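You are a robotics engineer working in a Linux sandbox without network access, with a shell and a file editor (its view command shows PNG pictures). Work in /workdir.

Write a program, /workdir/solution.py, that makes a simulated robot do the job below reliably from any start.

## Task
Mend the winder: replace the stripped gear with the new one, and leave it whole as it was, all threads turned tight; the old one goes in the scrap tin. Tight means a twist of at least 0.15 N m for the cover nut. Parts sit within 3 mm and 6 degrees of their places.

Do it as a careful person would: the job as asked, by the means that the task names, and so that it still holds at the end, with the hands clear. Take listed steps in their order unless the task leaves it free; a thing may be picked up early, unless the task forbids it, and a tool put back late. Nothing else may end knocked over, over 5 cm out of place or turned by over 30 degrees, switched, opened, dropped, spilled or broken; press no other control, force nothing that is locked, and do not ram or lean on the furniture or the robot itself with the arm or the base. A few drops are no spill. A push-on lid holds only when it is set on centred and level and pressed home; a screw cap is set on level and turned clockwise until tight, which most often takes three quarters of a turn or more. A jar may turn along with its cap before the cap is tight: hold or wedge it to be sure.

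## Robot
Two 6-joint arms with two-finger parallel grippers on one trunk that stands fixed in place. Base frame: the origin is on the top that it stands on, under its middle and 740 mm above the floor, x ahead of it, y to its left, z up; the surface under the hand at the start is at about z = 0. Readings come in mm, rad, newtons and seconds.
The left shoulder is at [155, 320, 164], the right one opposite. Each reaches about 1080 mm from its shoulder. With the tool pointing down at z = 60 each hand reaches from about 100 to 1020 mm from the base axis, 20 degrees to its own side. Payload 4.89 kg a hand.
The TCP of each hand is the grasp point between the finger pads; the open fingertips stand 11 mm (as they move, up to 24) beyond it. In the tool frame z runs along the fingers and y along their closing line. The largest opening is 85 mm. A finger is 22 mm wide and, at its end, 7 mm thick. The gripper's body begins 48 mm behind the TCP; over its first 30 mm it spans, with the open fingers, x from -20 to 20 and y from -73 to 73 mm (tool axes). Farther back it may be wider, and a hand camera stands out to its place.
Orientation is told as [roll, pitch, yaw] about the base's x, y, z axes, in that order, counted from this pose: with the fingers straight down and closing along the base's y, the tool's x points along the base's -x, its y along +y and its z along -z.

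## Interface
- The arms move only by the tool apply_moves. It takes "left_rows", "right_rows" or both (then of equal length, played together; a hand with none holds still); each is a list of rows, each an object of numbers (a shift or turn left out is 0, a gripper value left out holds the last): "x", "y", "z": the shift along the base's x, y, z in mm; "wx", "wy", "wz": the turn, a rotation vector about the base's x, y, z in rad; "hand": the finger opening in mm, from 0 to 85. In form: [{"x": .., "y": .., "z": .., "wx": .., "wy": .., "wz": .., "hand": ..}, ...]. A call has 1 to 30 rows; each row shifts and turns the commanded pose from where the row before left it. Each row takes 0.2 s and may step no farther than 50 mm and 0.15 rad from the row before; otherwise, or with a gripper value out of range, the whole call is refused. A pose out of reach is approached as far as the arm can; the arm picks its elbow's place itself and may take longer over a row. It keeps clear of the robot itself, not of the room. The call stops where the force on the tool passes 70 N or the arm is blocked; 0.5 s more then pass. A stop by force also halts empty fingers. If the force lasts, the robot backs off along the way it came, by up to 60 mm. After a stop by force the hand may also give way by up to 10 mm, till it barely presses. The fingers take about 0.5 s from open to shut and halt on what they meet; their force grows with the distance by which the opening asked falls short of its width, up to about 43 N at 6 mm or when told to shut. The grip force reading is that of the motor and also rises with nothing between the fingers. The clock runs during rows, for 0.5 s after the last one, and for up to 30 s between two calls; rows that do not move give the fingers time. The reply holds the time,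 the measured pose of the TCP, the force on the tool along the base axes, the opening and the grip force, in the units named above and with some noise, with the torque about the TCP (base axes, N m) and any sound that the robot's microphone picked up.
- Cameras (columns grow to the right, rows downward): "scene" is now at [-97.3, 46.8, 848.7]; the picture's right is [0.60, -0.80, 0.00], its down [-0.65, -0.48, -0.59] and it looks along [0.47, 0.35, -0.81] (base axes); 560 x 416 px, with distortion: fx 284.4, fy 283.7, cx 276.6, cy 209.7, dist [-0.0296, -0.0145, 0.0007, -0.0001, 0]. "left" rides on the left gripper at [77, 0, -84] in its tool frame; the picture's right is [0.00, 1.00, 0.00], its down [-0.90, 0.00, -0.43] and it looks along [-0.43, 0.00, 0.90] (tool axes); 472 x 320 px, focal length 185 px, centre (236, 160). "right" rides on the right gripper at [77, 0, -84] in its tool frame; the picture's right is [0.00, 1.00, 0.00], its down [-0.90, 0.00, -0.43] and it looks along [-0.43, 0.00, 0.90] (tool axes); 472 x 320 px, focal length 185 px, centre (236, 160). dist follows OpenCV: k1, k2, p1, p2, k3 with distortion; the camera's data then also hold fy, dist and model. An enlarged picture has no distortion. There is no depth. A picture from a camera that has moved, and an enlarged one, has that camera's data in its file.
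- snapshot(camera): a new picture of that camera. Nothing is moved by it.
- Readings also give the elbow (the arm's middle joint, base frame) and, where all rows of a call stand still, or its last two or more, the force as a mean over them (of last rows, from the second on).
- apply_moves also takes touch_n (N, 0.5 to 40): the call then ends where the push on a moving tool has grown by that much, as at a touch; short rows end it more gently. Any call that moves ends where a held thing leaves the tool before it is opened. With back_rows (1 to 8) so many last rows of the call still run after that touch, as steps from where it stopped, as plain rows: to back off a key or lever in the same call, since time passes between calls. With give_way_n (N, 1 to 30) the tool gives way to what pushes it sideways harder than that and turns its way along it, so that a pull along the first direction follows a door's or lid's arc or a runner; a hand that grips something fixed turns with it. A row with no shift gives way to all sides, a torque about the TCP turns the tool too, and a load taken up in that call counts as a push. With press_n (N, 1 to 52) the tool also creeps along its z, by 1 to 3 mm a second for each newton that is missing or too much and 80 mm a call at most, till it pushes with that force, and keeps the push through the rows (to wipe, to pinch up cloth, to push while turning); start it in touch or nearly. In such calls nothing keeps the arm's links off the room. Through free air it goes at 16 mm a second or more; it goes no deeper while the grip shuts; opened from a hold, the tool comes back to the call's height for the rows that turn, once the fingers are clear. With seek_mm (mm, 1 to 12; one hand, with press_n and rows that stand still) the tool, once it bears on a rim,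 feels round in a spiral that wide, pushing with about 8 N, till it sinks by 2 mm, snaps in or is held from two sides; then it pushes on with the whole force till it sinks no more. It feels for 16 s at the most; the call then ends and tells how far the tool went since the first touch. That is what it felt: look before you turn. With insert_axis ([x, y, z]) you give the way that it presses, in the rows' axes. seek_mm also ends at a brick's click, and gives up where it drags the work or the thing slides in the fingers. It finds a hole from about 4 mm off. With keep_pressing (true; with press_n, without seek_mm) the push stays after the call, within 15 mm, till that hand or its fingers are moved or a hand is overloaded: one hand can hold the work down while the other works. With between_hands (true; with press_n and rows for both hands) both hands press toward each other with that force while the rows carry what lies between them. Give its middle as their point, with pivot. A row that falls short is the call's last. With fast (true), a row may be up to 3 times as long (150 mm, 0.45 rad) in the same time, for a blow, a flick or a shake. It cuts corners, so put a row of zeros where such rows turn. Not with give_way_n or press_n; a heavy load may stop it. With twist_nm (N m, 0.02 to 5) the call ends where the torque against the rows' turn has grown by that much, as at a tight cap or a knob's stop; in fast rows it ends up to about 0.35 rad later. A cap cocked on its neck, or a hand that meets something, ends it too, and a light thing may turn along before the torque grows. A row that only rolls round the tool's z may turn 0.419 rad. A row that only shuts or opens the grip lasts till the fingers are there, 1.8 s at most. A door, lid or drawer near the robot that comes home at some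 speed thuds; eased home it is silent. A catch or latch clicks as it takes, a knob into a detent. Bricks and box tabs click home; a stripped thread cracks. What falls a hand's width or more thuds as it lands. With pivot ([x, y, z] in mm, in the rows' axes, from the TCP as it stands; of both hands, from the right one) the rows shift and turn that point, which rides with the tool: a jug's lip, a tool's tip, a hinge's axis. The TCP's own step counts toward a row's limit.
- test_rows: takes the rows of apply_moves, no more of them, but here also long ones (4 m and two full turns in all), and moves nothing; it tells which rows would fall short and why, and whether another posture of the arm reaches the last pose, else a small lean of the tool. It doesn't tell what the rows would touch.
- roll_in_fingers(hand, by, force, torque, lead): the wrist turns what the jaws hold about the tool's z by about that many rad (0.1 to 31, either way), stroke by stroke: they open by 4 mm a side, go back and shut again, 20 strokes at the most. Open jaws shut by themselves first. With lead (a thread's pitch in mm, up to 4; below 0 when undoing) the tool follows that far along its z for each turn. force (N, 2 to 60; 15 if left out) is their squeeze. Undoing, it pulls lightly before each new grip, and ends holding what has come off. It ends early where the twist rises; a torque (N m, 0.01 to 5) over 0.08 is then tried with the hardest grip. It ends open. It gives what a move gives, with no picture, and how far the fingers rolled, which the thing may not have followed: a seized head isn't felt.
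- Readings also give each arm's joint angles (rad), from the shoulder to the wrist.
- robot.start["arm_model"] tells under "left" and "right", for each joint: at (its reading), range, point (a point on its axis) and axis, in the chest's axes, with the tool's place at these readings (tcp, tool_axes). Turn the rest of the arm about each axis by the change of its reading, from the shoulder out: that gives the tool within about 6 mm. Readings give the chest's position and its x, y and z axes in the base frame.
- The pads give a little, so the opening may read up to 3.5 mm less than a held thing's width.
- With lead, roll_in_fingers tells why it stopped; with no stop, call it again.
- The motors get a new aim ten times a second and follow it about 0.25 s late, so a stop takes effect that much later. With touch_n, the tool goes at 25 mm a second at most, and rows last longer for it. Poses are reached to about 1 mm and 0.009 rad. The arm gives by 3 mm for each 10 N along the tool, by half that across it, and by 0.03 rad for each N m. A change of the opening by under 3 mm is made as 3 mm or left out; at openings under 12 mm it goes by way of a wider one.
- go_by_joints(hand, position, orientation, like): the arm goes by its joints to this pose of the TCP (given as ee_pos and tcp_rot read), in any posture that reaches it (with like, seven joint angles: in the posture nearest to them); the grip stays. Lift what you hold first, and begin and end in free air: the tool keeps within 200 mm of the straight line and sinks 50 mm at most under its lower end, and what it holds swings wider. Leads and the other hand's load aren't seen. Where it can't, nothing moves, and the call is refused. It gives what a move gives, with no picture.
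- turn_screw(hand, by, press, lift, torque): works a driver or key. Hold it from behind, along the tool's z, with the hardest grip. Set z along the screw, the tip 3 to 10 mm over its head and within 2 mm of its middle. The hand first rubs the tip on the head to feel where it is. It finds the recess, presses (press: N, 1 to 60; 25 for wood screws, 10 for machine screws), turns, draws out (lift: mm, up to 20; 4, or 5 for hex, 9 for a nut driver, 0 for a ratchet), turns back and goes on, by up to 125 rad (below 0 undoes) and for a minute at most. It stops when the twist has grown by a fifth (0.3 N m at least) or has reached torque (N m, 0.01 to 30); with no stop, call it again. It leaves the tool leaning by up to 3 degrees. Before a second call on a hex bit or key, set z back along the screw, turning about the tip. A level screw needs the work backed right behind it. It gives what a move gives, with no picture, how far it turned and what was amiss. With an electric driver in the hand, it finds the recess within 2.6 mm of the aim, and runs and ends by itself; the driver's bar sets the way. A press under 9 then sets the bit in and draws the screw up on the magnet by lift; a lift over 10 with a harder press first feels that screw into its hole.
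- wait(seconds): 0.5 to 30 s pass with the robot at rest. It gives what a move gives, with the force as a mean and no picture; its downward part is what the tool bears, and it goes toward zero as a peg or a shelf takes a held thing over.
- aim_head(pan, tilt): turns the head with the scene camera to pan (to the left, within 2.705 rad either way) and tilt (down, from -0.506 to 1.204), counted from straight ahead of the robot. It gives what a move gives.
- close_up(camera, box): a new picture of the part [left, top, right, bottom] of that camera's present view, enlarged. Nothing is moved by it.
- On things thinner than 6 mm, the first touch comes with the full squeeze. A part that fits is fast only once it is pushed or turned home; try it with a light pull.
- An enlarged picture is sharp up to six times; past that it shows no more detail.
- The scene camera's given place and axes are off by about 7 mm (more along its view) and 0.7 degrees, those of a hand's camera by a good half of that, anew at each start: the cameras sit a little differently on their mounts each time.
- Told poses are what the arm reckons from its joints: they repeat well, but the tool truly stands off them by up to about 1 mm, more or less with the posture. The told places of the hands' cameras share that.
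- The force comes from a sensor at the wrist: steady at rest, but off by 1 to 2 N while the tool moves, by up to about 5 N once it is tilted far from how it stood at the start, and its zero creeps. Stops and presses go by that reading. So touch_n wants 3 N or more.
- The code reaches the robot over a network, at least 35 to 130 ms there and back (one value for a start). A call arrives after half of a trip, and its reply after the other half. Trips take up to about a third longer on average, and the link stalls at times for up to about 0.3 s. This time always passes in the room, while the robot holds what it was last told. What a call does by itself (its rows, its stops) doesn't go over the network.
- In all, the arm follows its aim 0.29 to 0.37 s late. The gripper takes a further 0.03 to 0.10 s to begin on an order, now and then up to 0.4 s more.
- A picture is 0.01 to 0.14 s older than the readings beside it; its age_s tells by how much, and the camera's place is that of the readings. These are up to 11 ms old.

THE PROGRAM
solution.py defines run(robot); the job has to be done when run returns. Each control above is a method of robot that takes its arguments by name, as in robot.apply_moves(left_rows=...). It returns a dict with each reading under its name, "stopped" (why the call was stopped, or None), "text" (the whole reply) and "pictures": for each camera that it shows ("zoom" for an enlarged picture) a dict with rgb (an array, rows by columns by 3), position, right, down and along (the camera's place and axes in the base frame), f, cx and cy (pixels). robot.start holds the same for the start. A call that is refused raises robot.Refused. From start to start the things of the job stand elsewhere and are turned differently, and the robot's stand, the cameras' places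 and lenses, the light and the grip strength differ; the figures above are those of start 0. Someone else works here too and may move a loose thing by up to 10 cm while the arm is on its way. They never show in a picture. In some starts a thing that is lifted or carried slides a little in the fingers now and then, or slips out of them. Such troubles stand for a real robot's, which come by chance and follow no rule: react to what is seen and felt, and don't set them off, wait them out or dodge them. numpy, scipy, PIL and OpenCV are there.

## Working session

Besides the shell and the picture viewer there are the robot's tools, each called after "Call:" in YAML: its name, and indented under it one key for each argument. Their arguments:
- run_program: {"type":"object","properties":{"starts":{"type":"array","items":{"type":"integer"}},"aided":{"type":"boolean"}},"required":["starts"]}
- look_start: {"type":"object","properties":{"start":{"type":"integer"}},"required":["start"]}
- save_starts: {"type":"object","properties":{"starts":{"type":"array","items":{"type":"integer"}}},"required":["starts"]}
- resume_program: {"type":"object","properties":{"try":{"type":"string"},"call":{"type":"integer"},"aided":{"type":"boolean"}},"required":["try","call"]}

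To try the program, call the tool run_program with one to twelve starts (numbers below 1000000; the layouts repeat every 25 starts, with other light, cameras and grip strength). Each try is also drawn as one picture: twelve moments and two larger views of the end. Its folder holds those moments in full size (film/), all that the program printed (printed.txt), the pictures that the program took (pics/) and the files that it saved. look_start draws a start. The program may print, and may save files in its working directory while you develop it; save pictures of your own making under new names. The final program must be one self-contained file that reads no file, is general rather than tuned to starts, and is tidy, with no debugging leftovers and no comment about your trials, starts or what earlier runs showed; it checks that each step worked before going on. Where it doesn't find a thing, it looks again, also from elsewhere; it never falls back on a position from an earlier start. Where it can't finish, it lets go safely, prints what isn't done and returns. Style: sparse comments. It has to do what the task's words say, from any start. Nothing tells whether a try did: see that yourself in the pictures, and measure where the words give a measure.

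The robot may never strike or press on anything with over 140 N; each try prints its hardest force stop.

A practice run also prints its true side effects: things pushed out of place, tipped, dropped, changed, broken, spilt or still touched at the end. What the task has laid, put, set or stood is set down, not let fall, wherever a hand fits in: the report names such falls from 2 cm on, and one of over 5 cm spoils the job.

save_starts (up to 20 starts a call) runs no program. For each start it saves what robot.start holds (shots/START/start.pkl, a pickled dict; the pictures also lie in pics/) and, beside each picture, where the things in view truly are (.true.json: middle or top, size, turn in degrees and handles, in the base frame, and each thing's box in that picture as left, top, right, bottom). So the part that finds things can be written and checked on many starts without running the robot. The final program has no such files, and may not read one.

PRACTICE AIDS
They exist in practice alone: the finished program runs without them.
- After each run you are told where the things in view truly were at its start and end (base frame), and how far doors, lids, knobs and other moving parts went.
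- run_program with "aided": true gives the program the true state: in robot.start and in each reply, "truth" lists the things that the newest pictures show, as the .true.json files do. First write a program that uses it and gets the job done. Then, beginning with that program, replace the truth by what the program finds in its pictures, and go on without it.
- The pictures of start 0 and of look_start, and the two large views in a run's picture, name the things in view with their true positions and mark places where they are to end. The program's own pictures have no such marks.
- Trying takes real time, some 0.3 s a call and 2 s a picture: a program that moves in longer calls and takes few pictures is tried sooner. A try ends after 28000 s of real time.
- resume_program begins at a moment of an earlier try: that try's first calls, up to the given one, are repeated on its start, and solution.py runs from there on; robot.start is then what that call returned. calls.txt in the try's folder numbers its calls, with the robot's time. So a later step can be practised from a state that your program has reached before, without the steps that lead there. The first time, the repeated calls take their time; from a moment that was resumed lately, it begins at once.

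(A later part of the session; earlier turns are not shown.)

View /tmp/m.png

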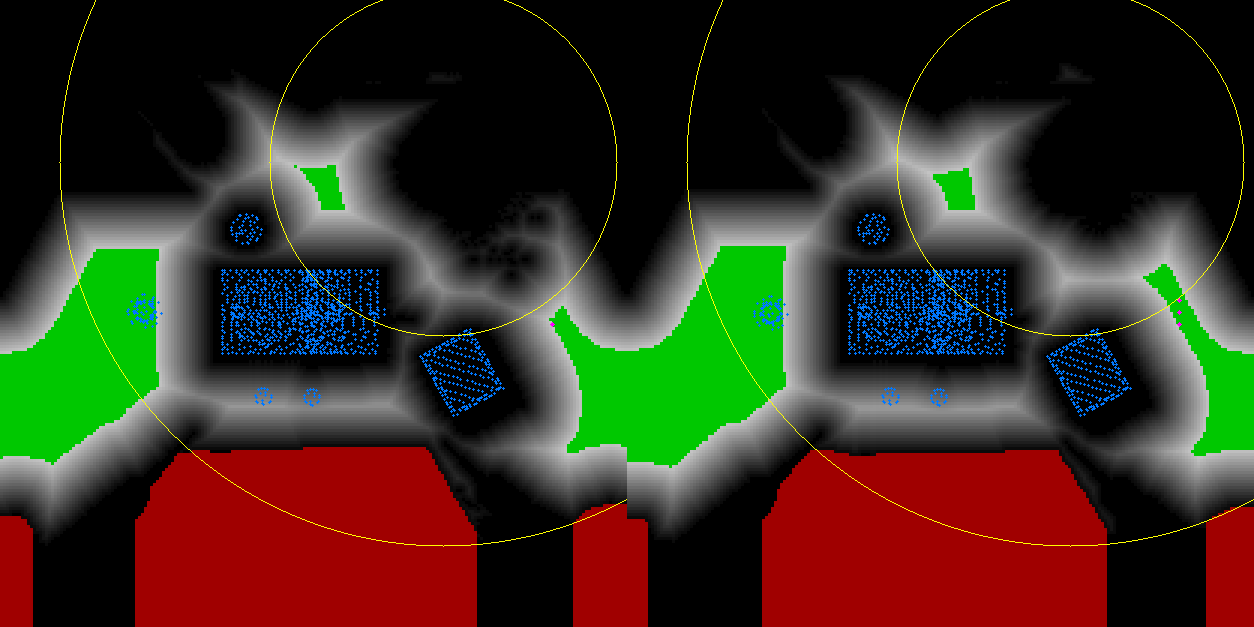

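```bash
cd /workdir/dev; ls; cat p5.py
```

```text
build.py
chk.py
dims.py
dv.py
e1.py
e2.py
e3.py
e4.py
e5.py
e6.py
e7.py
e8.py
ed.py
lib0.py
lib1.py
lint.py
lv.py
mo.pkl
mo2.pkl
mont.py
p1.py
p2.py
p3.py
p4.py
p5.py
pm.py
sol.py
sol_old.py
t1.py
t10.py
t11.py
t12.py
t13.py
t14.py
t15.py
t16.py
t17.py
t18.py
t19.py
t2.py
t20.py
t21.py
t22.py
t23.py
t24.py
t3.py
t4.py
t5.py
t6.py
t7.py
t8.py
t9.py
tail.py
tail_drop.py
v2.py
vcore.py


# The job

LEAD = PITCH / (2 * math.pi)
THREAD = 6.7
LIGHT_GRIP, FREE_GRIP = 23.0, 34.0
TIGHT = 0.3
TRIES = 8


class Mender(Bench):
    def grasps(self, part):
        """(cost, hand pose) for the ways to grip the part from above."""
        frame, seated = part.frame, self.seated(part)
        yaw = -QUARTER if part is self.core else QUARTER
        if part.round and part is not self.core:
            yaw = (yaw + yaw_of(self.winder.frame) if seated else yaw_of(self.hand.aim)) - yaw_of(frame)
        turns = np.arange(-5, 7) * math.pi / 6 if part.round else (0.0, math.pi)
        for by in (0.0,) if seated and part is self.core else turns:
            for pitch in (0.0,) if seated else (0.0, 0.15, -0.15, 0.3, -0.3, 0.45, -0.45):
                tips = frame @ flat(*part.pinch + UP * 7 * abs(math.sin(pitch)), yaw + by) @ tipped(pitch)
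                cost = (3.0 if part is self.core else 0.3) * abs(by)
                yield cost, tips @ flat(-4 * np.sign(pitch), 0, fingertip(part.width))

    @staticmethod
    def stand(part, local, gap):
        """Cost and hand pose for setting a part that is held like this down at the origin, as upright as can be."""
        options = []
        for rest in part.rests:
            at = part.resting(rest) @ np.linalg.inv(local)
            low = put(at, hand_points(round(gap)))[:, 2].min()
            cost = 8 * rest + 2.5 * tilt_of(at) ** 2 + 0.3 * max(0, 5 - low)
            options.append((cost + 50 * (tilt_of(at) > 1.1 or low < 1.5), at))
        return min(options, key=first)

    def cross_grasps(self, part, frame, waist):
        """(cost, hand pose, part's frame) for the ways to grip a fallen part so that it can be turned upward."""
        (level, gap, heading), tilt = waist, tilt_of(frame)
        bearings, rolls = [math.atan2(frame[1, 2], frame[0, 2])], (0.0, -0.35, 0.35)
        if math.sin(tilt) < 0.25:
            tilt, bearings, rolls = round(tilt / math.pi) * math.pi, np.arange(8) * math.pi / 4, (0.0,)
        lying = tipped(tilt) @ pose(-UP * level)
        floor = put(lying, part.points)[:, 2].min()
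        for roll, lean, half in itertools.product(rolls, np.linspace(-1.05, 1.05, 15), (0, math.pi)):
            spin, options = pose(axes=turn(lying[:3, 2] * roll)), []
            for depth, side in itertools.product((8, 4, 1), (0, -4, 4, -8, 8)):
                at = flat(0, 0, 0, heading) @ tipped(lean) @ flat(0, 0, 0, half) @ flat(side, 0, fingertip(gap) - depth)
                low = put(spin @ at, hand_points(round(gap)))[:, 2].min() - floor
                cost = self.stand(part, np.linalg.inv(at) @ lying, gap)[0] + 3 / depth + (side / 5) ** 2 + 6 * abs(roll)
                options.append((cost + 0.3 * max(0, 5 - low) + 50 * (low < 1.5), at))
            cost, at = min(options, key=first)
            for bearing in bearings if cost < 50 else ():
                around = flat(*put(frame, UP * level), bearing) @ spin
                yield cost, around @ at, around @ lying

    def pick_up(self, part):
        """Gets hold of a part that lies awry, and lifts it."""
        frame, tilt = part.frame, tilt_of(part.frame)
        rise = part.cloud[:, 2].max() - put(frame, part.pinch)[2] + 30
        ways = [(part.width, [(*grasp, frame) for grasp in self.grasps(part)])] * (tilt < 0.6 or not part.waists)
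        ways += [(waist.gap, list(self.cross_grasps(part, frame, waist)))
                 for waist in part.waists if not waist.heading or abs(tilt - QUARTER) < 0.4]
        for (width, options), spare in itertools.product(ways, (20, 10)):
            goals = [(cost + self.dice.random() * (0.5 + 4 * len(part.misses)), goal) for cost, goal, _ in options]
            with contextlib.suppress(Snag):
                goal = self.approach(goals, rise, min(85.0, width + spare), part)
                break
        else:
            self.nudge(part)
            raise Snag(f"the fingers could not get at the {part.name}")
        part.place(next(lying for _, other, lying in options if other is goal))
        part.misses.append(frame)
        self.close_on(part, goal, width)
        self.hold(part)
        if self.hand.feel(10, 8):
            self.drag(part, 14, touch_n=10)
        self.lift_off(part, 20)
        part.misses.clear()

    def drag(self, part, by, **options):
        """Moves the hand level, away from whatever stands closest beside the part."""
        cloud, things = part.cloud, self.things(part)
        things = things[things[:, 2] > cloud[:, 2].min() + 4]
        distance = cKDTree(cloud).query(things)[0]
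        away = np.exp((distance.min() - distance) / 4) @ (cloud.mean(0) - things)[:, :2]
        x, y = away / np.linalg.norm(away) * 2
        self.hand.play([{"x": x, "y": y}] * round(by / 2), **options)

    def nudge(self, part):
        """Draws a part that is hemmed in toward the open, with the shut fingertips on its top."""
        cloud = part.cloud
        top = cloud[cloud[:, 2] > cloud[:, 2].max() - 2].mean(0)
        goals = [(self.dice.random() + 9 * abs(lean), flat(*top, yaw) @ tipped(lean) @ flat(0, 0, fingertip(0)))
                 for yaw in np.arange(12) * math.pi / 6 for lean in (0.0, 0.4, -0.4)]
        self.approach(goals, 12, 0, part)
        part.lost = True
        if self.hand.feel(-20):
            self.drag(part, 30, press_n=4)

    def recover(self, part):
        """Finds the part if it is lost, and stands it on the table if it lies awry."""
        for _ in range(6):
            if part.lost:
                self.locate(part)
            if not part.awry:
                return
            self.pick_up(part)
            self.park(part)
        raise Snag(f"the {part.name} does not stay upright")

    def line_up(self, part):
        """Brings the open fingers over the part and watches that it is really there; returns the grip's pose."""
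        rise = part.height - part.pinch[2] + 12
        for _ in range(4):
            self.recover(part)
            frame = part.frame
            goal = self.approach(self.grasps(part), rise, part.width + 20, part)
            for _ in range(2):
                if not self.sight(part):
                    self.locate(part)
                    break
                shift = apart(part.frame, frame)
                goal = (pose((part.frame - frame)[:3, 3]) if part.round else part.frame @ np.linalg.inv(frame)) @ goal
                frame = part.frame
                if shift > 8:
                    break
                self.hand.settle(raised(goal, rise))
                self.hand.play([STILL])
            else:
                if shift < 1:
                    return goal
        part.lost = True
        raise Snag(f"the {part.name} did not stay put")

    def close_on(self, part, goal, width):
        hand = self.hand
        hand.settle(raised(goal, hand.aim[2, 3] - goal[2, 3]))
        if hand.feel(goal[2, 3] - hand.aim[2, 3], 5):
            if hand.frame[2, 3] > goal[2, 3] + 4:
                part.lost = True
                raise Snag(f"the fingers met something over the {part.name}")
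            goal = raised(goal, hand.frame[2, 3] - goal[2, 3] + 3)
        hand.settle(goal)
        hand.grip(0)
        if abs(hand.gap - width) > 3:
            part.lost = True
            raise Snag(f"the fingers did not get the {part.name}")

    def hold(self, part):
        """Notes that the part now rides in the fingers, which have centred it between them."""
        part.place(part.frame, self.hand)
        part.local[1, 3] -= put(part.local, part.pinch)[1]
        self.hand.load = part

    def check_hold(self, part):
        """Measures how the part lies in the fingers: it may have slid sideways or down, but not up."""
        view = self.look(part.cloud)
        hand = view.tool @ FLIP
        centre = pose(put(part.local, part.pinch))
        offset = np.linalg.inv(centre) @ part.local
        form = moved(part.held_form or part.form, offset)
        spin = 0.3 if part in self.nuts else 0 if part.round else 0.04
        sideways, twists = (0, 2.5, -2.5, 5, -5), (0, 0.21, -0.21) if part in self.nuts else (0,)
        sinks = np.arange(0, part.slack * 1.3, 4) if part is self.core else (0,)
        stages = [((0,), (0,), 0.1, 1.0, 0.55), (sideways, sinks, 2.0, part.slack + 11, 0.45),
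                  (sideways, (0,), 0.1, 7.0, 0.45)]
        for xs, zs, give, bound, least in stages:
            starts = [hand @ centre @ flat(x, 0, -z, by) for x, z, by in itertools.product(xs, zs, twists)]
            spread = [3, 0.4, give, 0.003, 0.02, spin]
            tries = [fit(form, start, [view], spread, (2.5, 2, 1.5, 1, 1)) for start in starts]
            frame, share, _ = max(tries, key=lambda t: t[1] - 0.01 * min(10, apart(t[0], hand @ centre)))
            slide = put(np.linalg.inv(hand @ centre), frame[:3, 3])
            if share > least and np.linalg.norm(slide) < bound and slide[2] < 0.3:
                part.local = np.linalg.inv(hand) @ frame @ offset
                return True
        return False

    def take(self, part):
        """Gets the part into the fingers, off its seat if it is there, and lifts it."""
        goal, seated = self.line_up(part), self.seated(part)
        if seated and part in self.nuts:
            self.unscrew(part, goal)
        else:
            self.close_on(part, goal, part.width)
            if seated and part is self.core:
                self.pull_core()
            else:
                self.hold(part)
        self.lift_off(part, max(1.0, part.seat[2, 3] + part.entry + 10 - part.frame[2, 3]) if seated else 20)

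    def lift_off(self, part, by):
        if self.hand.feel(by, 8):
            self.let_go()
            part.lost = True
            raise Snag(f"the {part.name} is stuck")

    def fetch(self, part):
        """Takes the part with a fresh and level grip."""
        if self.hand.load:
            self.park(part)
            part.lost = True
        self.take(part)
        if tilt_of(part.local) > 0.1:
            self.park(part)
            self.take(part)

    def pull_core(self):
        """Pulls the core off while the right hand holds the winder down by the cover's tab."""
        hand, helper = self.hand, self.helper
        grip = np.linalg.inv(hand.frame) @ self.core.frame
        press = self.cover.frame @ pose((0, -4, 27), turn((0.72, 0, 0))) @ flat(0, 0, fingertip(0))
        back = raised(press, 12) @ flat(0, 0, 90)
        self.approach([(0, back)], opening=0, arm=helper)
        try:
            helper.move([raised(press, 12)], step=30)
            if not helper.feel(-18, 5):
                raise Snag("the right hand did not find the cover's tab")
            helper.play([{"z": -5.0}, STILL], free=False)
            start = hand.frame[2, 3]
            for _ in range(6):
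                up, down = [{"z": 2.0}] * 2, [{"z": -1.2}] * 2
                reply = self.robot.apply_moves(left_rows=up, right_rows=down)
                hand.follow(reply, up, False), helper.follow(reply, down, False)
                if "pop" in reply["text"] or (hand.frame[2, 3] > start + 6 and abs(hand.read("force")[2]) < 4):
                    break
                if reply["stopped"]:
                    raise Snag("the core does not come off")
            else:
                raise Snag("the core does not come off")
            self.core.on, self.core.local, hand.load = hand, grip, self.core
        finally:
            if hand.load is None:
                hand.relax()
                hand.grip(self.core.width + 14)
            helper.play([{"z": max(0.0, raised(press, 12)[2, 3] - helper.aim[2, 3])}], free=False)
            helper.move([back], step=30)
            self.approach([(0, HELPER_REST)], arm=helper)

    def sweep(self, goal):
        """The wrist readings between which the hand can roll at this pose."""
        hand, now = self.hand, self.hand.wrist_at(goal)
        inward = (hand.foot - goal[:2, 3]) / np.linalg.norm(hand.foot - goal[:2, 3])
        goal, ends = pose(goal[:3, 3] + (*inward * 4, 0), goal[:3, :3]), []
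        for way in (-1, 1):
            whole = hand.wrist_limit - 0.03 - way * now
            for span in np.arange(whole, 0, -0.25):
                n = math.ceil(span / 0.25)
                if hand.can_reach([goal @ flat(0, 0, 0, way * span * k / n) for k in range(n + 1)]):
                    ends.append(now + way * (span if span == whole else span - 0.1))
                    break
            else:
                ends.append(now)
        if ends[1] - ends[0] < 0.8:
            raise Snag("the wrist has no room to turn the nut")
        return ends

    def roll(self, to, opening=None, lead=0.0, step=0.41, **options):
        """Rolls the wrist to a reading, following the thread by `lead`; returns the angle and whether it stopped."""
        before = self.hand.wrist
        n = max(1, math.ceil(abs(to - before) / step))
        rows = [{"wz": float(to - before) / n, "z": float(to - before) / n * lead}] * n
        stopped = self.hand.play([{"hand": opening}] * (opening is not None) + rows, free=not lead, **options)
        return self.hand.wrist - before, stopped

    def unscrew(self, nut, goal):
        hand = self.hand
        low, high = self.sweep(goal)
        self.roll(low)
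        self.close_on(nut, pose(goal[:3, 3], turn(UP * yaw_of(hand.aim))), nut.width)
        stiff = True
        while nut.local[2, 3] < nut.seat[2, 3] + THREAD + 3:
            angle, stopped = self.roll(high, 0 if stiff else LIGHT_GRIP, LEAD)
            if stopped or abs(hand.gap - nut.width) > 3:
                raise Snag("the nut did not turn")
            nut.local = raised(nut.local, angle * LEAD)
            stiff = abs(hand.read("moment")[2]) > 0.12
            if nut.local[2, 3] > nut.seat[2, 3] + THREAD - 2.5:
                grip = np.linalg.inv(hand.frame) @ nut.frame
                if not hand.feel(5, 5, free=False):
                    nut.on, nut.local, hand.load = hand, flat(*grip[:3, 3], math.pi / 10), nut
                    hand.grip(0)
                    return
            self.roll(low, FREE_GRIP)
        raise Snag("the nut does not come off")

    def let_go(self, on=None):
        hand, part = self.hand, self.hand.load
        part.place(part.frame, on)
        hand.load = None
        hand.grip(min(85.0, hand.gap + 14))
        hand.lift(part.cloud[:, 2].max() + 38 - hand.frame[2, 3])

    def set_down(self, part, goal, floor):
        """Lowers the part from over the goal till it bears, and lets go if that is on the floor."""
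        touched, limit = self.hand.feel(goal[2, 3] - self.hand.aim[2, 3] - 10), floor + 12
        if part.cloud[:, 2].min() > limit and not self.check_hold(part):
            limit += part.slack
        if not touched or part.cloud[:, 2].min() > limit:
            self.table.rule_out(part.frame[:2, 3])
            raise Snag(f"the {part.name} did not come to stand")
        self.let_go()
        part.place(flat(*part.frame[:2, 3], floor, yaw_of(part.frame)))
        part.fallen = False

    def parking(self, part, radius):
        """Free places on the table for the part, near the hand and well within its reach."""
        steps = np.arange(-400, 401, 20.0)
        spots = np.stack(np.meshgrid(steps, steps), -1).reshape(-1, 2) + self.winder.frame[:2, 3]
        things = self.things(part)
        tall = things[things[:, 2] > 60]
        gap, tall_gap = (cKDTree(points[:, :2]).query(spots)[0] - radius for points in (things, tall))
        reach = np.linalg.norm(spots - self.hand.foot, axis=1)
        usable = (self.table.at(self.table.room, spots) > radius + 10) & (gap > 25)
        usable &= (reach > 290) & (reach < 640) & (spots[:, 0] > 130)
        cost = np.linalg.norm(spots - self.hand.aim[:2, 3], axis=1) / 100
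        cost += np.maximum(0, 50 - gap) / 15 + np.maximum(0, 80 - tall_gap) / 30
        if part is self.core:
            cost += np.maximum(0, 90 - gap) / 30
        order = [i for i in np.argsort(cost) if usable[i]]
        return [(cost[i], spots[i]) for i in order[:12] + order[12:100:8]]

    def park(self, part):
        """Sets the held part down on a free place; it counts as lost till it is seen to stand there."""
        crosswise = tilt_of(part.local) > 0.6
        if not crosswise:
            self.check_hold(part)
        poses, radius = [self.stand(part, part.local, self.hand.gap)[1]], part.radius
        lying = poses[0] @ part.local
        if tilt_of(lying) > 0.1:
            regrips = self.cross_grasps(part, lying, part.waists[0])
            poses, radius = poses + [min(regrips, key=lambda grasp: grasp[0] + 4 * tilt_of(grasp[1]))[1]], part.span
        yaw = yaw_of(self.hand.aim) - yaw_of(poses[0])
        goals = [(cost + 0.3 * abs(by), *(flat(*spot, 0, yaw + by) @ at for at in poses))
                 for cost, spot in self.parking(part, radius) for by in np.arange(-3, 4 + crosswise) * math.pi / 4]
        self.set_down(part, self.approach(goals, 16), 0.0)
        part.lost = crosswise or not self.sight(part)

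    def clear_away(self, part):
        while part.on is not None or part.lost or part.awry:
            if self.hand.load:
                self.park(part)
            self.recover(part)
            if part.on is not None:
                self.take(part)

    def scrap(self):
        gear, hand = self.old, self.hand
        if gear.lost:
            self.locate(gear)
        if not hand.load and self.in_tin(gear) and not gear.fallen:
            return
        gear.fallen = False
        self.fetch(gear)
        self.check_hold(gear)
        for _ in range(4):
            tin, goals = self.tin.frame, []
            out = (tin[:2, 3] - hand.foot) / np.linalg.norm(tin[:2, 3] - hand.foot)
            for lean, shift in [(0.0, 0), *itertools.product((0.15, 0.3, 0.45), (0, 8))]:
                for by in np.arange(-3, 5) * math.pi / 4:
                    axes = turn((-out[1] * lean, out[0] * lean, 0)) @ turn(UP * (yaw_of(gear.frame) + by))
                    at = pose((*tin[:2, 3] + out * shift, 4 - (gear.points @ axes[2]).min()), axes)
                    goal = at @ np.linalg.inv(gear.local)
                    goals.append((1.4 * (lean > 0) + 0.16 * shift, goal, raised(goal, -4)))
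            goal = self.approach(goals, 36)
            if all(self.sight(self.tin) and hand.play([STILL] * 2) is False for _ in range(2)):
                if apart(tin, self.tin.frame) < 6:
                    break
            else:
                self.locate(self.tin)
        else:
            raise Snag("the tin did not stay put")
        self.set_down(gear, goal, 4.0)
        gear.place(gear.frame, self.tin)
        gear.lost = not self.sight(gear)
        if gear.lost or not self.in_tin(gear):
            raise Snag("the stripped gear is not seen in the tin")

    def sink(self, part, level):
        """Lowers the held part, easing it past the tip of a pin; tells whether it bears with the hand under `level`."""
        hand = self.hand
        for _ in range(4):
            if not hand.feel(min(level - 9 - hand.frame[2, 3], -3), free=False):
                raise Snag(f"the {part.name} met nothing at its place")
            height = hand.frame[2, 3]
            if height < level:
                return True
            hand.push(6, 6, 1.0)
            if hand.frame[2, 3] > height - 1.5:
                break
        return hand.frame[2, 3] < level

    def offer(self, part, goal, slack):
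        """Lowers the held part onto its pin till it bears within `slack` of the goal; each miss rules a spot out."""
        hand, height = self.hand, part.entry + 4
        steps = np.arange(-4, 4.1, 0.25)
        across = np.stack(np.meshgrid(steps, steps, 0.0), -1)[:, :, 0]
        spots, chance = put(goal, across), (1 + (across[..., 0] / 1.6) ** 2 + (across[..., 1] / 1.1) ** 2) ** -3
        for tries in range(10):
            spot = spots.reshape(-1, 3)[np.argmax(cv2.GaussianBlur(chance, (0, 0), 2))]
            hand.move([pose(spot + UP * height, goal[:3, :3])])
            if self.sink(part, goal[2, 3] + slack + 0.25 * tries):
                return
            chance *= 1 - 0.9 * np.exp(-np.sum((spots - hand.frame[:3, 3])[..., :2] ** 2, -1) / 0.6)
            height = hand.frame[2, 3] - goal[2, 3] + 3
            hand.play([{"z": 2.0}], free=False)
        raise Snag(f"the {part.name} did not go onto its place")

    def hover(self, part):
        """Holds the part over the winder, as it is seen to stand; returns the seat, turned to suit the hand."""
        winder = self.winder
        for _ in range(4):
            turns = np.arange(-5, 7) * math.pi / 6 if part.round else [0.0]
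            usual = QUARTER + yaw_of(part.local) if part.round and part is not self.core else 0.0
            seats = [part.seat @ flat(0, 0, 0, usual + by) for by in turns]
            goals = [winder.frame @ seat @ np.linalg.inv(part.local) for seat in seats]
            goal = self.approach(zip(np.abs(turns) * (6.0 if part is self.core else 0.5), goals), part.entry + 10)
            before = winder.frame
            if not self.sight(winder):
                self.locate(winder)
            elif apart(before, winder.frame) < 5:
                return winder.frame @ next(seat for seat, other in zip(seats, goals) if other is goal)
        raise Snag("the winder did not stay put")

    def bring(self, part):
        """Holds the part over its seat, with a second grip if the first is in doubt; returns the pose that seats it."""
        for _ in range(2):
            self.fetch(part)
            seat = self.hover(part)
            if self.check_hold(part):
                break
        return seat @ np.linalg.inv(part.local)

    def lay_in(self, part):
        if part.lost:
            self.locate(part)
        if part.on is not self.winder or apart(part.local, part.seat) > 2.5:
            self.offer(part, self.bring(part), 3.0)
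            self.let_go(self.winder)
        self.confirm(part)

    def confirm(self, part):
        part.on, part.local, part.lost = self.winder, part.seat @ flat(0, 0, 0, yaw_of(part.local) * part.round), False
        if not self.sight(part) or apart(part.local, part.seat) > 2.5:
            part.lost = True
            raise Snag(f"the {part.name} is not on its seat")

    def screw_on(self, nut):
        hand = self.hand
        goal = self.bring(nut)
        low, high = self.sweep(goal)
        axis = flat(*put(goal, nut.local[:3, 3]))

        def turned(frame, by):
            return axis @ flat(0, 0, by * LEAD, by) @ np.linalg.inv(axis) @ frame

        angle, _ = self.roll(high)
        self.offer(nut, raised(turned(goal, angle), -angle * LEAD), THREAD + 1.2)
        hand.play([{"z": -1.5}], free=False)
        span = min(high - low, 3.5)
        hand.play(rows_along([turned(hand.aim, -span * t) for t in np.linspace(0, 1, 26)]), free=False)
        if not hand.feel(4, 5, free=False):
            raise Snag("the nut did not catch its thread")
        nut.place(nut.frame, self.winder)
        hand.load, total = None, span
        while total < THREAD / LEAD + 12:
            hand.grip(FREE_GRIP)
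            hand.settle(pose((*axis[:2, 3], hand.aim[2, 3]), turn(UP * yaw_of(hand.aim))))
            self.roll(high)
            nearly_down = total + high - low > THREAD / LEAD - 4
            angle, stopped = self.roll(low, LIGHT_GRIP, LEAD, 0.21 if nearly_down else 0.41, twist_nm=0.2)
            total -= angle
            if stopped or hand.read("moment")[2] > 0.15:
                break
        nut.local[2, 3] = nut.seat[2, 3] + max(0.0, THREAD - total * LEAD)
        self.tighten(low, high)
        hand.grip(FREE_GRIP + 6)
        hand.lift(30)
        if total < THREAD / LEAD - 8:
            raise Snag("the nut jammed before it was down")
        self.confirm(nut)

    def tighten(self, low, high):
        hand = self.hand
        for _ in range(4):
            self.roll(min(high, max(hand.wrist, low + 2.0)), FREE_GRIP)
            zero = hand.read("moment")[2]
            hand.grip(0)
            while hand.wrist > low + 0.1:
                twist = hand.read("moment")[2] - zero
                if twist >= TIGHT:
                    print(f"A cover nut is tightened to {twist:.2f} N m.")
                    return
                by = -0.05 if twist > 0.12 else -0.1
                hand.play([{"wz": by, "z": by * LEAD}, STILL, STILL], free=False)
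        raise Snag("the nut does not get tight")

    def push_core_on(self):
        """Pushes the core home by its sides or, if that is not enough, by its top."""
        hand, core = self.hand, self.core
        self.offer(core, self.bring(core), 6.0)
        snapped = hand.push(34, 9, 2.5)
        self.let_go(self.winder)
        if not snapped:
            hand.move([pose(core.frame[:3, 3] + UP * (core.height + 36), turn(UP * yaw_of(hand.aim)))], 16)
            snapped = hand.feel(-24) and hand.push(52, 10, 2.5)
            hand.lift(20)
            hand.grip(core.width + 14)
        self.confirm(core)
        if not snapped:
            raise Snag("the core did not snap in")

    def inspect(self):
        self.look_down_on(self.cover.frame[:3, 3], 190, QUARTER)
        for part in (self.cover, *self.nuts, self.core):
            self.confirm(part)

    def regroup(self):
        """Gets the hands free after a step went wrong."""
        hand = self.hand
        hand.relax()
        if not hand.load:
            hand.grip(min(85.0, max(hand.gap + 10, 40.0)))
        hand.feel(min(80.0, max(1.0, SAFE_HEIGHT - hand.aim[2, 3])), 10)
        if apart(self.helper.frame, HELPER_REST) > 20:
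            self.rest_helper()

    def attempt(self, step, *args):
        for tries in range(TRIES):
            try:
                if tries:
                    self.regroup()
                return step(*args)
            except (Snag, self.robot.Refused) as snag:
                print(f"Setback: {snag}.")
                if tries == TRIES - 1 or isinstance(snag, Missing):
                    raise

    def withdraw(self):
        """Sets down whatever is still held, on a free place or else right below, and takes the hand away."""
        hand = self.hand
        with contextlib.suppress(Snag, self.robot.Refused):
            self.regroup()
            if hand.load:
                self.park(hand.load)
        with contextlib.suppress(Snag, self.robot.Refused):
            if hand.load and hand.feel(-hand.aim[2, 3]):
                self.let_go()
            hand.lift(60)

    def steps(self):
        far, near = self.nuts
        return [("look over the bench", self.survey), ("take the core off", self.clear_away, self.core),
                ("take the first nut off", self.clear_away, far), ("take the second nut off", self.clear_away, near),
                ("take the cover off", self.clear_away, self.cover), ("put the old gear in the tin", self.scrap),
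                ("fit the new gear", self.lay_in, self.new), ("put the cover on", self.lay_in, self.cover),
                ("tighten the first nut", self.screw_on, near), ("tighten the second nut", self.screw_on, far),
                ("push the core on", self.push_core_on), ("check the winder", self.inspect)]


def run(robot):
    mender = Mender(robot)
    steps = mender.steps()
    try:
        while steps:
            mender.attempt(*steps[0][1:])
            steps.pop(0)
        print("The winder is mended.")
    except (Snag, robot.Refused) as snag:
        print(f"Stopped, because {snag}. Not done: " + "; ".join(step[0] for step in steps) + ".")
    mender.withdraw()
```

```bash
cd /workdir/dev; cat t24.py; cat build.py; cat ed.py; ls ..
```

```text
from lv import *
import json
from PIL import Image
def pic(f):
    d=json.load(open(f[:-3]+'json')); d['rgb']=np.array(Image.open(f).convert('RGB')); return d
def rebuild(run,winder,new,tin,parked):
    m=mender(); fs=sorted(glob.glob(f'/workdir/runs/{run}/pics/*_left.png'))[1:6]
    raw=pic(fs[0])['rgb']; m.gain=TABLE_COLOUR/np.maximum(np.median(raw[10:170,90:380].reshape(-1,3),axis=0),10)
    vs=[]
    for f in fs[1:]:
        p=pic(f); vs.append(View(p,m.mount,camera_frame(p)@np.linalg.inv(m.eye)@FLIP,85,m.gain))
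    m.winder.place(flat(*winder)); m.new.place(flat(*new)); m.tin.place(flat(*tin))
    for p in(m.old,m.cover,*m.nuts,m.core): p.on,p.local=m.winder,p.seat
    m.map_table(vs)
    for p,xy in zip((*m.nuts,m.core),parked): p.place(flat(*xy))
    m.hand.aim=flat(*winder[:2],100,QUARTER); m.views=vs
    return m
def chart(m,spots=()):
    T=m.table; im=np.dstack([np.minimum(T.room*2,255)]*3).astype(np.uint8); im[T.height>0]=(0,0,160); im[T.room>98]=(0,200,0)
    im=cv2.resize(im,None,fx=3,fy=3,interpolation=cv2.INTER_NEAREST)
    P=lambda xy:tuple(int(v) for v in ((xy-T.corner)/5*3)[::-1])
    for p in m.known():
        for q in p.cloud[::7]: cv2.circle(im,P(q[:2]),1,(255,120,0),-1)
    for r in(290,640): cv2.circle(im,P(m.hand.foot),int(r/5*3),(0,255,255),1)
    for c,s in spots: cv2.circle(im,P(s),2,(255,0,255),-1)
    return im
if __name__=='__main__':
    m=rebuild('033_start41003',(310,200),(172,91),(411,450,0,np.radians(29)),[(452,200),(451,119),(309,-79)])
    s=m.parking(m.cover,m.cover.radius); print(len(s),m.cover.radius,m.cover.span,m.hand.foot); a=chart(m,s)
    m=rebuild('024_start103',(310,200),(172,91),(411,450,0,np.radians(29)),[(452,200),(451,119),(312,-80)])
    s=m.parking(m.cover,m.cover.radius); print(len(s),s); cv2.imwrite('/tmp/m.png',np.hstack([a,chart(m,s)]))
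    out=[]
    for f in sorted(glob.glob('/workdir/runs/0[12]*/state4.pkl')):
        try:
            st=pickle.load(open(f,'rb')); m.table.__dict__=dict(st['table'])
            for p,(on,l,lost) in zip(m.parts,st['parts']): p.on=None if on is None else m.parts[on]; p.local=l; p.lost=lost
            if f.split('/')[-2]>'018' and m.core.on is None: out.append((f.split('/')[-2].replace('start',''),len(m.parking(m.cover,m.cover.radius))))
        except Exception as e: pass
    print(out)
import sys
src=''.join(open(f'/workdir/dev/p{i}.py').read() for i in range(1,6))
open('/workdir/dev/sol.py','w').write(src)
if len(sys.argv)>1:
    src+='\nOPT=dict(%s)\n'%(','.join(sys.argv[2:]))+open('/workdir/dev/'+sys.argv[1]).read()
open('/workdir/solution.py','w').write(src)
compile(src,'solution.py','exec'); print(len(src.splitlines()),'lines')
def sub(path, old, new, count=1):
    path='/workdir/dev/'+path
    s=open(path).read()
    assert s.count(old)>=1, (path, old[:60])
    open(path,'w').write(s.replace(old,new,count))
def block(path, a, b, new):
    path='/workdir/dev/'+path
    s=open(path).read(); i=s.index(a); j=s.index(b,i+1) if b else len(s)
    open(path,'w').write(s[:i]+new+s[j:])
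all_truth.txt
dev
dev_bak_016
dev_bak_018
dev_bak_019
dev_bak_022
dev_bak_024
dev_bak_032
pics
runs
shots
solution.py
solution_024.py
solution_032.py
start0
```

```bash
cd /workdir/dev; cat p4.py
```

```text
# Looking and getting about

SAFE_HEIGHT = 340.0
HELPER_REST = flat(380, -340, SAFE_HEIGHT)
LOOKOUTS = ((300, 200, 0.0), (260, 60, QUARTER), (340, 0, 0.0), (400, 420, 0.0), (330, 300, -QUARTER))
COARSE, FINE, CLOSE = (8, 6, 4, 3, 2, 1.5), (5, 3, 2, 1.3, 1.2), (1.8, 1.5, 1.2, 1.2)


class Bench:
    def __init__(self, robot):
        self.robot = robot
        self.hand, self.helper = Arm(robot, "left"), Arm(robot, "right")
        self.mount, self.gain, self.table, self.dice = np.zeros(6), 1.0, None, np.random.default_rng(0)
        self.camera = View(robot.start["pictures"]["left"], self.mount, self.hand.frame @ FLIP, self.hand.gap)
        self.eye = np.linalg.inv(self.hand.frame) @ self.camera.told
        self.winder, self.tin = Part("winder", WINDER), Part("scrap tin", TIN)
        self.old = OldGear("stripped gear", OLD_GEAR, flat(0, 0, 20))
        self.new = NewGear("new gear", NEW_GEAR, flat(0, 0, 20))
        self.cover, self.core = Cover("cover", COVER, flat(0, 0, 43)), Core("core", CORE, flat(0, 40, 52))
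        self.nuts = [Nut("nut", NUT, flat(x, 0, 48)) for x in (STUD_X, -STUD_X)]
        self.parts = [self.winder, self.tin, self.old, self.new, self.cover, *self.nuts, self.core]

    def known(self, *but):
        return [part for part in self.parts if part.local is not None and not part.lost and part not in but]

    def look(self, points=None):
        """A picture from the left hand, enlarged on the points if some are given."""
        zoom = 1.0
        if points is not None:
            q = put(np.linalg.inv(self.hand.frame @ self.eye), points)
            uv = q[:, :2] / np.maximum(q[:, 2:], 20) * self.camera.f + self.camera.centre
            size = np.array(self.camera.rgb.shape[1::-1], float)
            zoom = min(5.0, *(size / (np.ptp(uv, axis=0) + 34)))
        if zoom < 1.2:
            picture = self.robot.snapshot(camera="left")["pictures"]["left"]
        else:
            half = size / zoom / 2
            middle = np.clip((uv.min(0) + uv.max(0)) / 2, half + 0.01, size - half - 0.01)
            box = np.r_[middle - half, middle + half].tolist()
            picture = self.robot.close_up(camera="left", box=box)["pictures"]["zoom"]
        tool = camera_frame(picture) @ np.linalg.inv(self.eye) @ FLIP
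        return View(picture, self.mount, tool, self.hand.gap, self.gain)

    def setting(self, part):
        """The part's shape with what rides on it, and the blocks of everything else."""
        riders = [other for other in self.known() if other.on is part]
        blocks = part.form.blocks + [put(other.local, block) for other in riders for block in other.form.blocks]
        return Shape(part.form.edges, blocks), [block for other in self.known(part, *riders) for block in other.blocks]

    def spread(self, part, depth=0.0):
        return [8, 8, depth, depth / 500, depth / 500, 0.3 if part in self.nuts or not part.round else 0]

    def seated(self, part):
        return part.on is self.winder

    def in_tin(self, part):
        x, y, z = put(np.linalg.inv(self.tin.frame) @ part.frame, part.middle)
        return abs(x) < 45 and abs(y) < 35 and z < 20 + part.height / 2

    def sight(self, part, views=None):
        """Looks whether the part is about where it is thought to be, and corrects its place."""
        if self.seated(part) and not self.sight(self.winder):
            return False
        form, others = self.setting(part)
        reaches = CLOSE if self.seated(part) and part not in self.nuts else FINE
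        frame, share, seen = fit(form, part.frame, views or [self.look(part.cloud)], self.spread(part), reaches, others)
        if share < (0.8 if part is self.winder and apart(frame, part.frame) > 1.5 else 0.55) or seen < 0.12:
            return False
        part.place(frame, part.on)
        return True

    def find(self, part, views, centre, radius, form=None, depth=0.0):
        """Searches pictures for the part standing on the table."""
        own, others = self.setting(part)
        form, best, best_mark = form or own, None, 0.5
        for view in views:
            for start in search(form, view, 0.0, centre, radius, not part.round, others):
                frame, share, seen = fit(form, start, [view], self.spread(part, depth), COARSE, others)
                around = view.project(put(frame, ring(part.radius + 14, 0, DARK)[None, :, :3]))
                shown = sample(view.roof_with(others), around, 999) < -9
                mark = share - 0.5 * np.sum(shown & (sample(view.bare, around, 0) == 0)) / max(shown.sum(), 1)
                if mark > best_mark and seen > 0.35:
                    best, best_mark = frame, mark
        if best is None:
            return False
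        part.place(flat(*best[:2, 3], 0, yaw_of(part.frame if part.round and part.local is not None else best)))
        part.lost = False
        return True

    def things(self, *but):
        return np.vstack([self.table.points, *(part.cloud for part in self.known(*but))])

    def gauge(self, arm, opening, skip=None):
        """A function that tells how far the hand and its load are from everything else at a pose."""
        things = self.things(skip, arm.load)
        tree, points = cKDTree(things), hand_points(round(opening))
        if arm.load and arm.load is not skip:
            points = np.vstack([points, put(arm.load.local, arm.load.points)])

        def clearance(frame):
            world, wrist = put(frame, points), arm.wrist_line(frame)
            distance, nearest = tree.query(world, distance_upper_bound=20)
            close = put(np.linalg.inv(frame), things[np.unique(nearest[distance < 20])])
            above = world[:, 2] - self.table.at(self.table.height, world[:, :2])
            return min(20, distance.min(), 1.5 * outside_hand(close, round(opening)), 4 * above.min(),
                       np.min(np.minimum(tree.query(wrist, distance_upper_bound=105)[0], wrist[:, 2]) - WRIST_RADII))
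        return clearance

    def route(self, arm, goal, opening, then):
        """Stops of a low, clear way to the goal from which the arm can go on to `then`; None if there is none."""
        clearance, start = self.gauge(arm, opening), arm.aim
        ends = [(end, clearance(end)) for end in (start, goal)]

        def clear(frames):
            for at in frames:
                need = min(room + np.linalg.norm((at - end)[:2, 3]) / 2 + 30 * np.abs(at - end)[:3, :3].max()
                           for end, room in ends)
                if clearance(at) < min(need, 16) - 2:
                    return False
            return True

        if clear(arm.between(start, goal, 12)) and arm.can_reach([goal, *then]):
            return [goal]
        middle = (start + goal)[:2, 3] / 2 - arm.foot
        wide = arm.foot + middle * max(1.0, 340 / np.linalg.norm(middle))
        for detour, least in ((False, 0), (True, 0), (True, 170)):
            for z in np.arange(max(start[2, 3], goal[2, 3], least), SAFE_HEIGHT + 80, 12):
                up, over = raised(start, z - start[2, 3]), raised(goal, z - goal[2, 3])
                across = [up] + [pose((*wide, z), end[:3, :3]) for end in (start, goal) if detour] + [over]
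                if clear(frame for a, b in zip(across, across[1:]) for frame in arm.between(a, b, 15)):
                    descent = min(map(clearance, arm.between(over, goal, 10)))
                    if descent > min(4, ends[1][1] - 1) and arm.can_reach([*across, goal, *then]):
                        return [*across, goal]
                    break
        return None

    def approach(self, goals, rise=0.0, opening=None, skip=None, arm=None):
        """Goes to `rise` above the best of the goals that is clear and in reach; returns that pose.

        A goal is a cost, a pose and maybe a later pose that has to be possible too."""
        arm = arm or self.hand
        gap = arm.gap if opening is None else opening
        clearance, ranked = self.gauge(arm, gap, skip or arm.load), []
        for cost, *poses in goals:
            for at in poses:
                room, out = clearance(at), at[:2, 3] - arm.foot
                if room < 2 or abs(arm.wrist_at(at)) > arm.wrist_limit:
                    break
                cramped = max(0.0, (250 - np.linalg.norm(out)) / 200 - at[:2, 2] @ out / np.linalg.norm(out))
                cost += 4 * tilt_of(at) + 0.15 * abs(arm.wrist_at(at) - arm.wrist) + max(0, 15 - room) / 3 + 8 * cramped
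            else:
                ranked.append((cost, poses))
        options = (poses for _, poses in sorted(ranked, key=first)
                   if all(clearance(raised(poses[0], z)) > 2 for z in np.arange(rise, 0, -8)))
        for poses in itertools.islice(options, 40):
            stops = self.route(arm, raised(poses[0], rise), gap, poses)
            if stops:
                slack = arm.load.slack if arm.load else 0.0
                arm.move([raised(stop, slack) for stop in (arm.aim, *stops)], opening)
                if slack:
                    arm.feel(-slack)
                return poses[0]
        raise Snag("no clear way was found")

    def look_down_on(self, point, height, yaw):
        """Brings the camera over a point, at this yaw or the nearest that can be had."""
        ahead = 77 - 0.14 * (height + 84 - point[2])
        goals = [(abs(by) + more / 60, flat(*point[:2], height + more, yaw + by) @ flat(ahead, 0))
                 for by in np.arange(-3, 4) * 0.5 for more in (0, 60, 130)]
        self.approach(goals, opening=None if self.hand.load else 85)

    def look_around(self, point, height, points=None):
        """Slanting pictures of a point from up to three sides."""
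        views = []
        for bearing in (2.1, 0.0, -2.1)[::1 if self.hand.wrist > 0 else -1]:
            goals = []
            for by, z in itertools.product(np.arange(-3, 4) * 0.45, (height, height + 80)):
                eye = flat(*point[:2], z, bearing + by) @ flat(-0.55 * (z + 84 - point[2]), 0)
                behind_shoulder = max(0.0, 270 - np.linalg.norm(eye[:2, 3] - self.hand.foot))
                cost = 2 * abs(by) + (z - height) / 60 + behind_shoulder / 25
                goals += [(cost + 0.2 * abs(twist), eye @ flat(0, 0, 0, twist) @ flat(77, 0))
                          for twist in np.arange(-2, 3) * 0.6]
            with contextlib.suppress(Snag):
                self.approach(goals, opening=85)
                views.append(self.look(points))
        return views

    def look_out(self, x, y, yaw):
        self.hand.move([raised(self.hand.aim, max(0, SAFE_HEIGHT - self.hand.aim[2, 3])), flat(x, y, SAFE_HEIGHT, yaw)],
                       None if self.hand.load else 85)
        return self.look()

    def rest_helper(self):
        aim = self.helper.aim
        self.helper.move([raised(aim, max(0, SAFE_HEIGHT - aim[2, 3])), HELPER_REST])

    def survey(self):
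        """Finds the winder, learns how the camera sits from three views of it, then finds the gear and the tin."""
        self.rest_helper()
        fitted = [self.cover, *self.nuts, self.core]
        whole = joined(WINDER, fitted)
        for lookout in LOOKOUTS:
            raw = self.look_out(*lookout).rgb / self.gain
            self.gain = TABLE_COLOUR / np.maximum(np.median(raw[10:170, 90:380].reshape(-1, 3), axis=0), 10)
            views = [self.look()]
            if self.find(self.winder, views, lookout, 300, whole, 6.0):
                break
        else:
            raise Snag("the winder was not found")
        for part in [self.old, *fitted]:
            part.on, part.local = self.winder, part.seat
        self.map_table(views)
        for yaw in (QUARTER, 0, -QUARTER):
            self.look_down_on(self.cover.frame[:3, 3], 190, yaw)
            views += [self.look(), self.look(self.cover.cloud)]
        spread, reaches = [20, 20, 0, 0, 0, 0.2], (12, *COARSE, 1.2, 1.2)
        frame, share, _ = fit(whole, self.winder.frame, views, spread, reaches, mount=self.mount)
        if share < 0.7:
            self.mount[:] = 0
            raise Snag("the views of the winder did not agree")
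        self.winder.place(frame)
        wide = views[:1] + views[1::2]
        for part in (self.new, self.tin):
            if not self.find(part, wide, frame[:2, 3], 420):
                self.locate(part)
        self.map_table(wide)

    def map_table(self, views):
        blocks = [block for part in self.known() for block in part.blocks]
        self.table = Table(views, blocks, self.winder.frame[:2, 3], self.hand.foot)

    def scan(self, part):
        """Looks for the part standing on the table: from above its last place, then from the lookouts."""
        if part.local is not None:
            last = part.frame[:3, 3] * (1, 1, 0)
            for height, yaw, radius in ((170, yaw_of(self.hand.aim), 130), (240, QUARTER, 220), (240, -QUARTER, 220)):
                self.look_down_on(last, height + (part is self.winder) * 50, yaw)
                views = [self.look()]
                if self.find(part, views, last, radius):
                    self.sight(part, views)
                    return True
            if part.colour:
                return False
        return any(self.find(part, [self.look_out(*lookout)], lookout, 380) for lookout in LOOKOUTS)

    def hunt(self, part):
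        """Looks for the part lying any way up, around its last place."""
        last = put((self.winder if part.local is None else part).frame, part.middle) * (1, 1, 0)
        twins = [put(twin.frame, twin.middle) for twin in self.known(part) if twin.form is part.form]
        for shift in ((0, 0), (0, -200), (-170, 0), (0, 200), (170, 0), (40, 40)):
            centre = last + (*shift, 0)
            views, likely = self.look_around(centre, 200), []
            if len(views) < 2:
                continue
            self.sight(self.winder, views)
            others = self.setting(part)[1]
            for point in blobs(part, views, others, centre):
                mark, frame = Silhouettes(part, views, others, point).best(2)
                point = put(frame, part.middle)
                if mark > 0.3 and all(np.linalg.norm(point - other) > 18 for other in twins):
                    likely.append((mark, point))
            if any(self.examine(part, point) for _, point in sorted(likely, key=first, reverse=True)[:2]):
                return True
        return False

    def examine(self, part, point):
        """Looks closely whether the part lies at this point, and how."""
        views = self.look_around(point, point[2] + 130, point + brick(*[(-1.3 * part.span, 1.3 * part.span)] * 3))
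        others = self.setting(part)[1]
        outlines = Silhouettes(part, views, others, point)
        mark, frame = outlines.best()
        starts, lean = [frame] * (tilt_of(frame) < 0.6), 0.2
        if part in self.nuts and tilt_of(frame) < 2:
            level = outlines.rested(flat(*put(frame, part.middle)) @ pose(-part.middle))
            starts, lean = [level @ flat(0, 0, 0, by) for by in (0, 0.21, 0.42)], 0.0
        spread = [5, 5, 5 * outlines.propped, lean, lean, 0.3]
        reaches = (4, 3, 2, 2, 1.5, 1.2) if part.round else (*COARSE, 1.5, 1.2)
        form = part.standing_form or part.form
        fits = [fit(form, start, views, spread, reaches, others) for start in starts if views]
        fitted, share, _ = max(fits, key=lambda option: option[1], default=(None, 0, 0))
        if share > 0.45 and mark > 0.3:
            self.note(part, fitted)
        elif mark > (0.6 if part is self.new else 0.45):
            self.note(part, frame)
        else:
            return False
        return True

    def note(self, part, frame):
        """Takes a part that was found as on its seat, standing in the tin or on the table, or else lying awry."""
        yaw = yaw_of(part.frame if part.round and part.local is not None else frame)
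        *off, up = (np.linalg.inv(self.winder.frame) @ frame - part.seat)[:3, 3]
        part.place(frame)
        part.lost = False
        if tilt_of(frame) > 0.12:
            return
        twist = wrapped(yaw - yaw_of(self.winder.frame))
        if np.linalg.norm(off) < 2.5 and -4 < up < part.entry and (part.round or abs(twist) < 0.1):
            part.on, part.local = self.winder, raised(part.seat, up * (up > 2.5)) @ flat(0, 0, 0, twist * part.round)
        elif frame[2, 3] < 8 and self.in_tin(part):
            part.place(flat(*frame[:2, 3], 4, yaw), self.tin)
        elif frame[2, 3] < 8:
            part.place(flat(*frame[:2, 3], 0, yaw))

    def locate(self, part):
        """Finds a part that is not where it was."""
        if part.on is self.winder:
            self.locate(self.winder)
            found = not part.lost and self.sight(part)
        else:
            found = not part.lost and self.scan(part)
        if not found and not (part.colour and self.hunt(part)):
            raise Missing(f"the {part.name} was not found")
```

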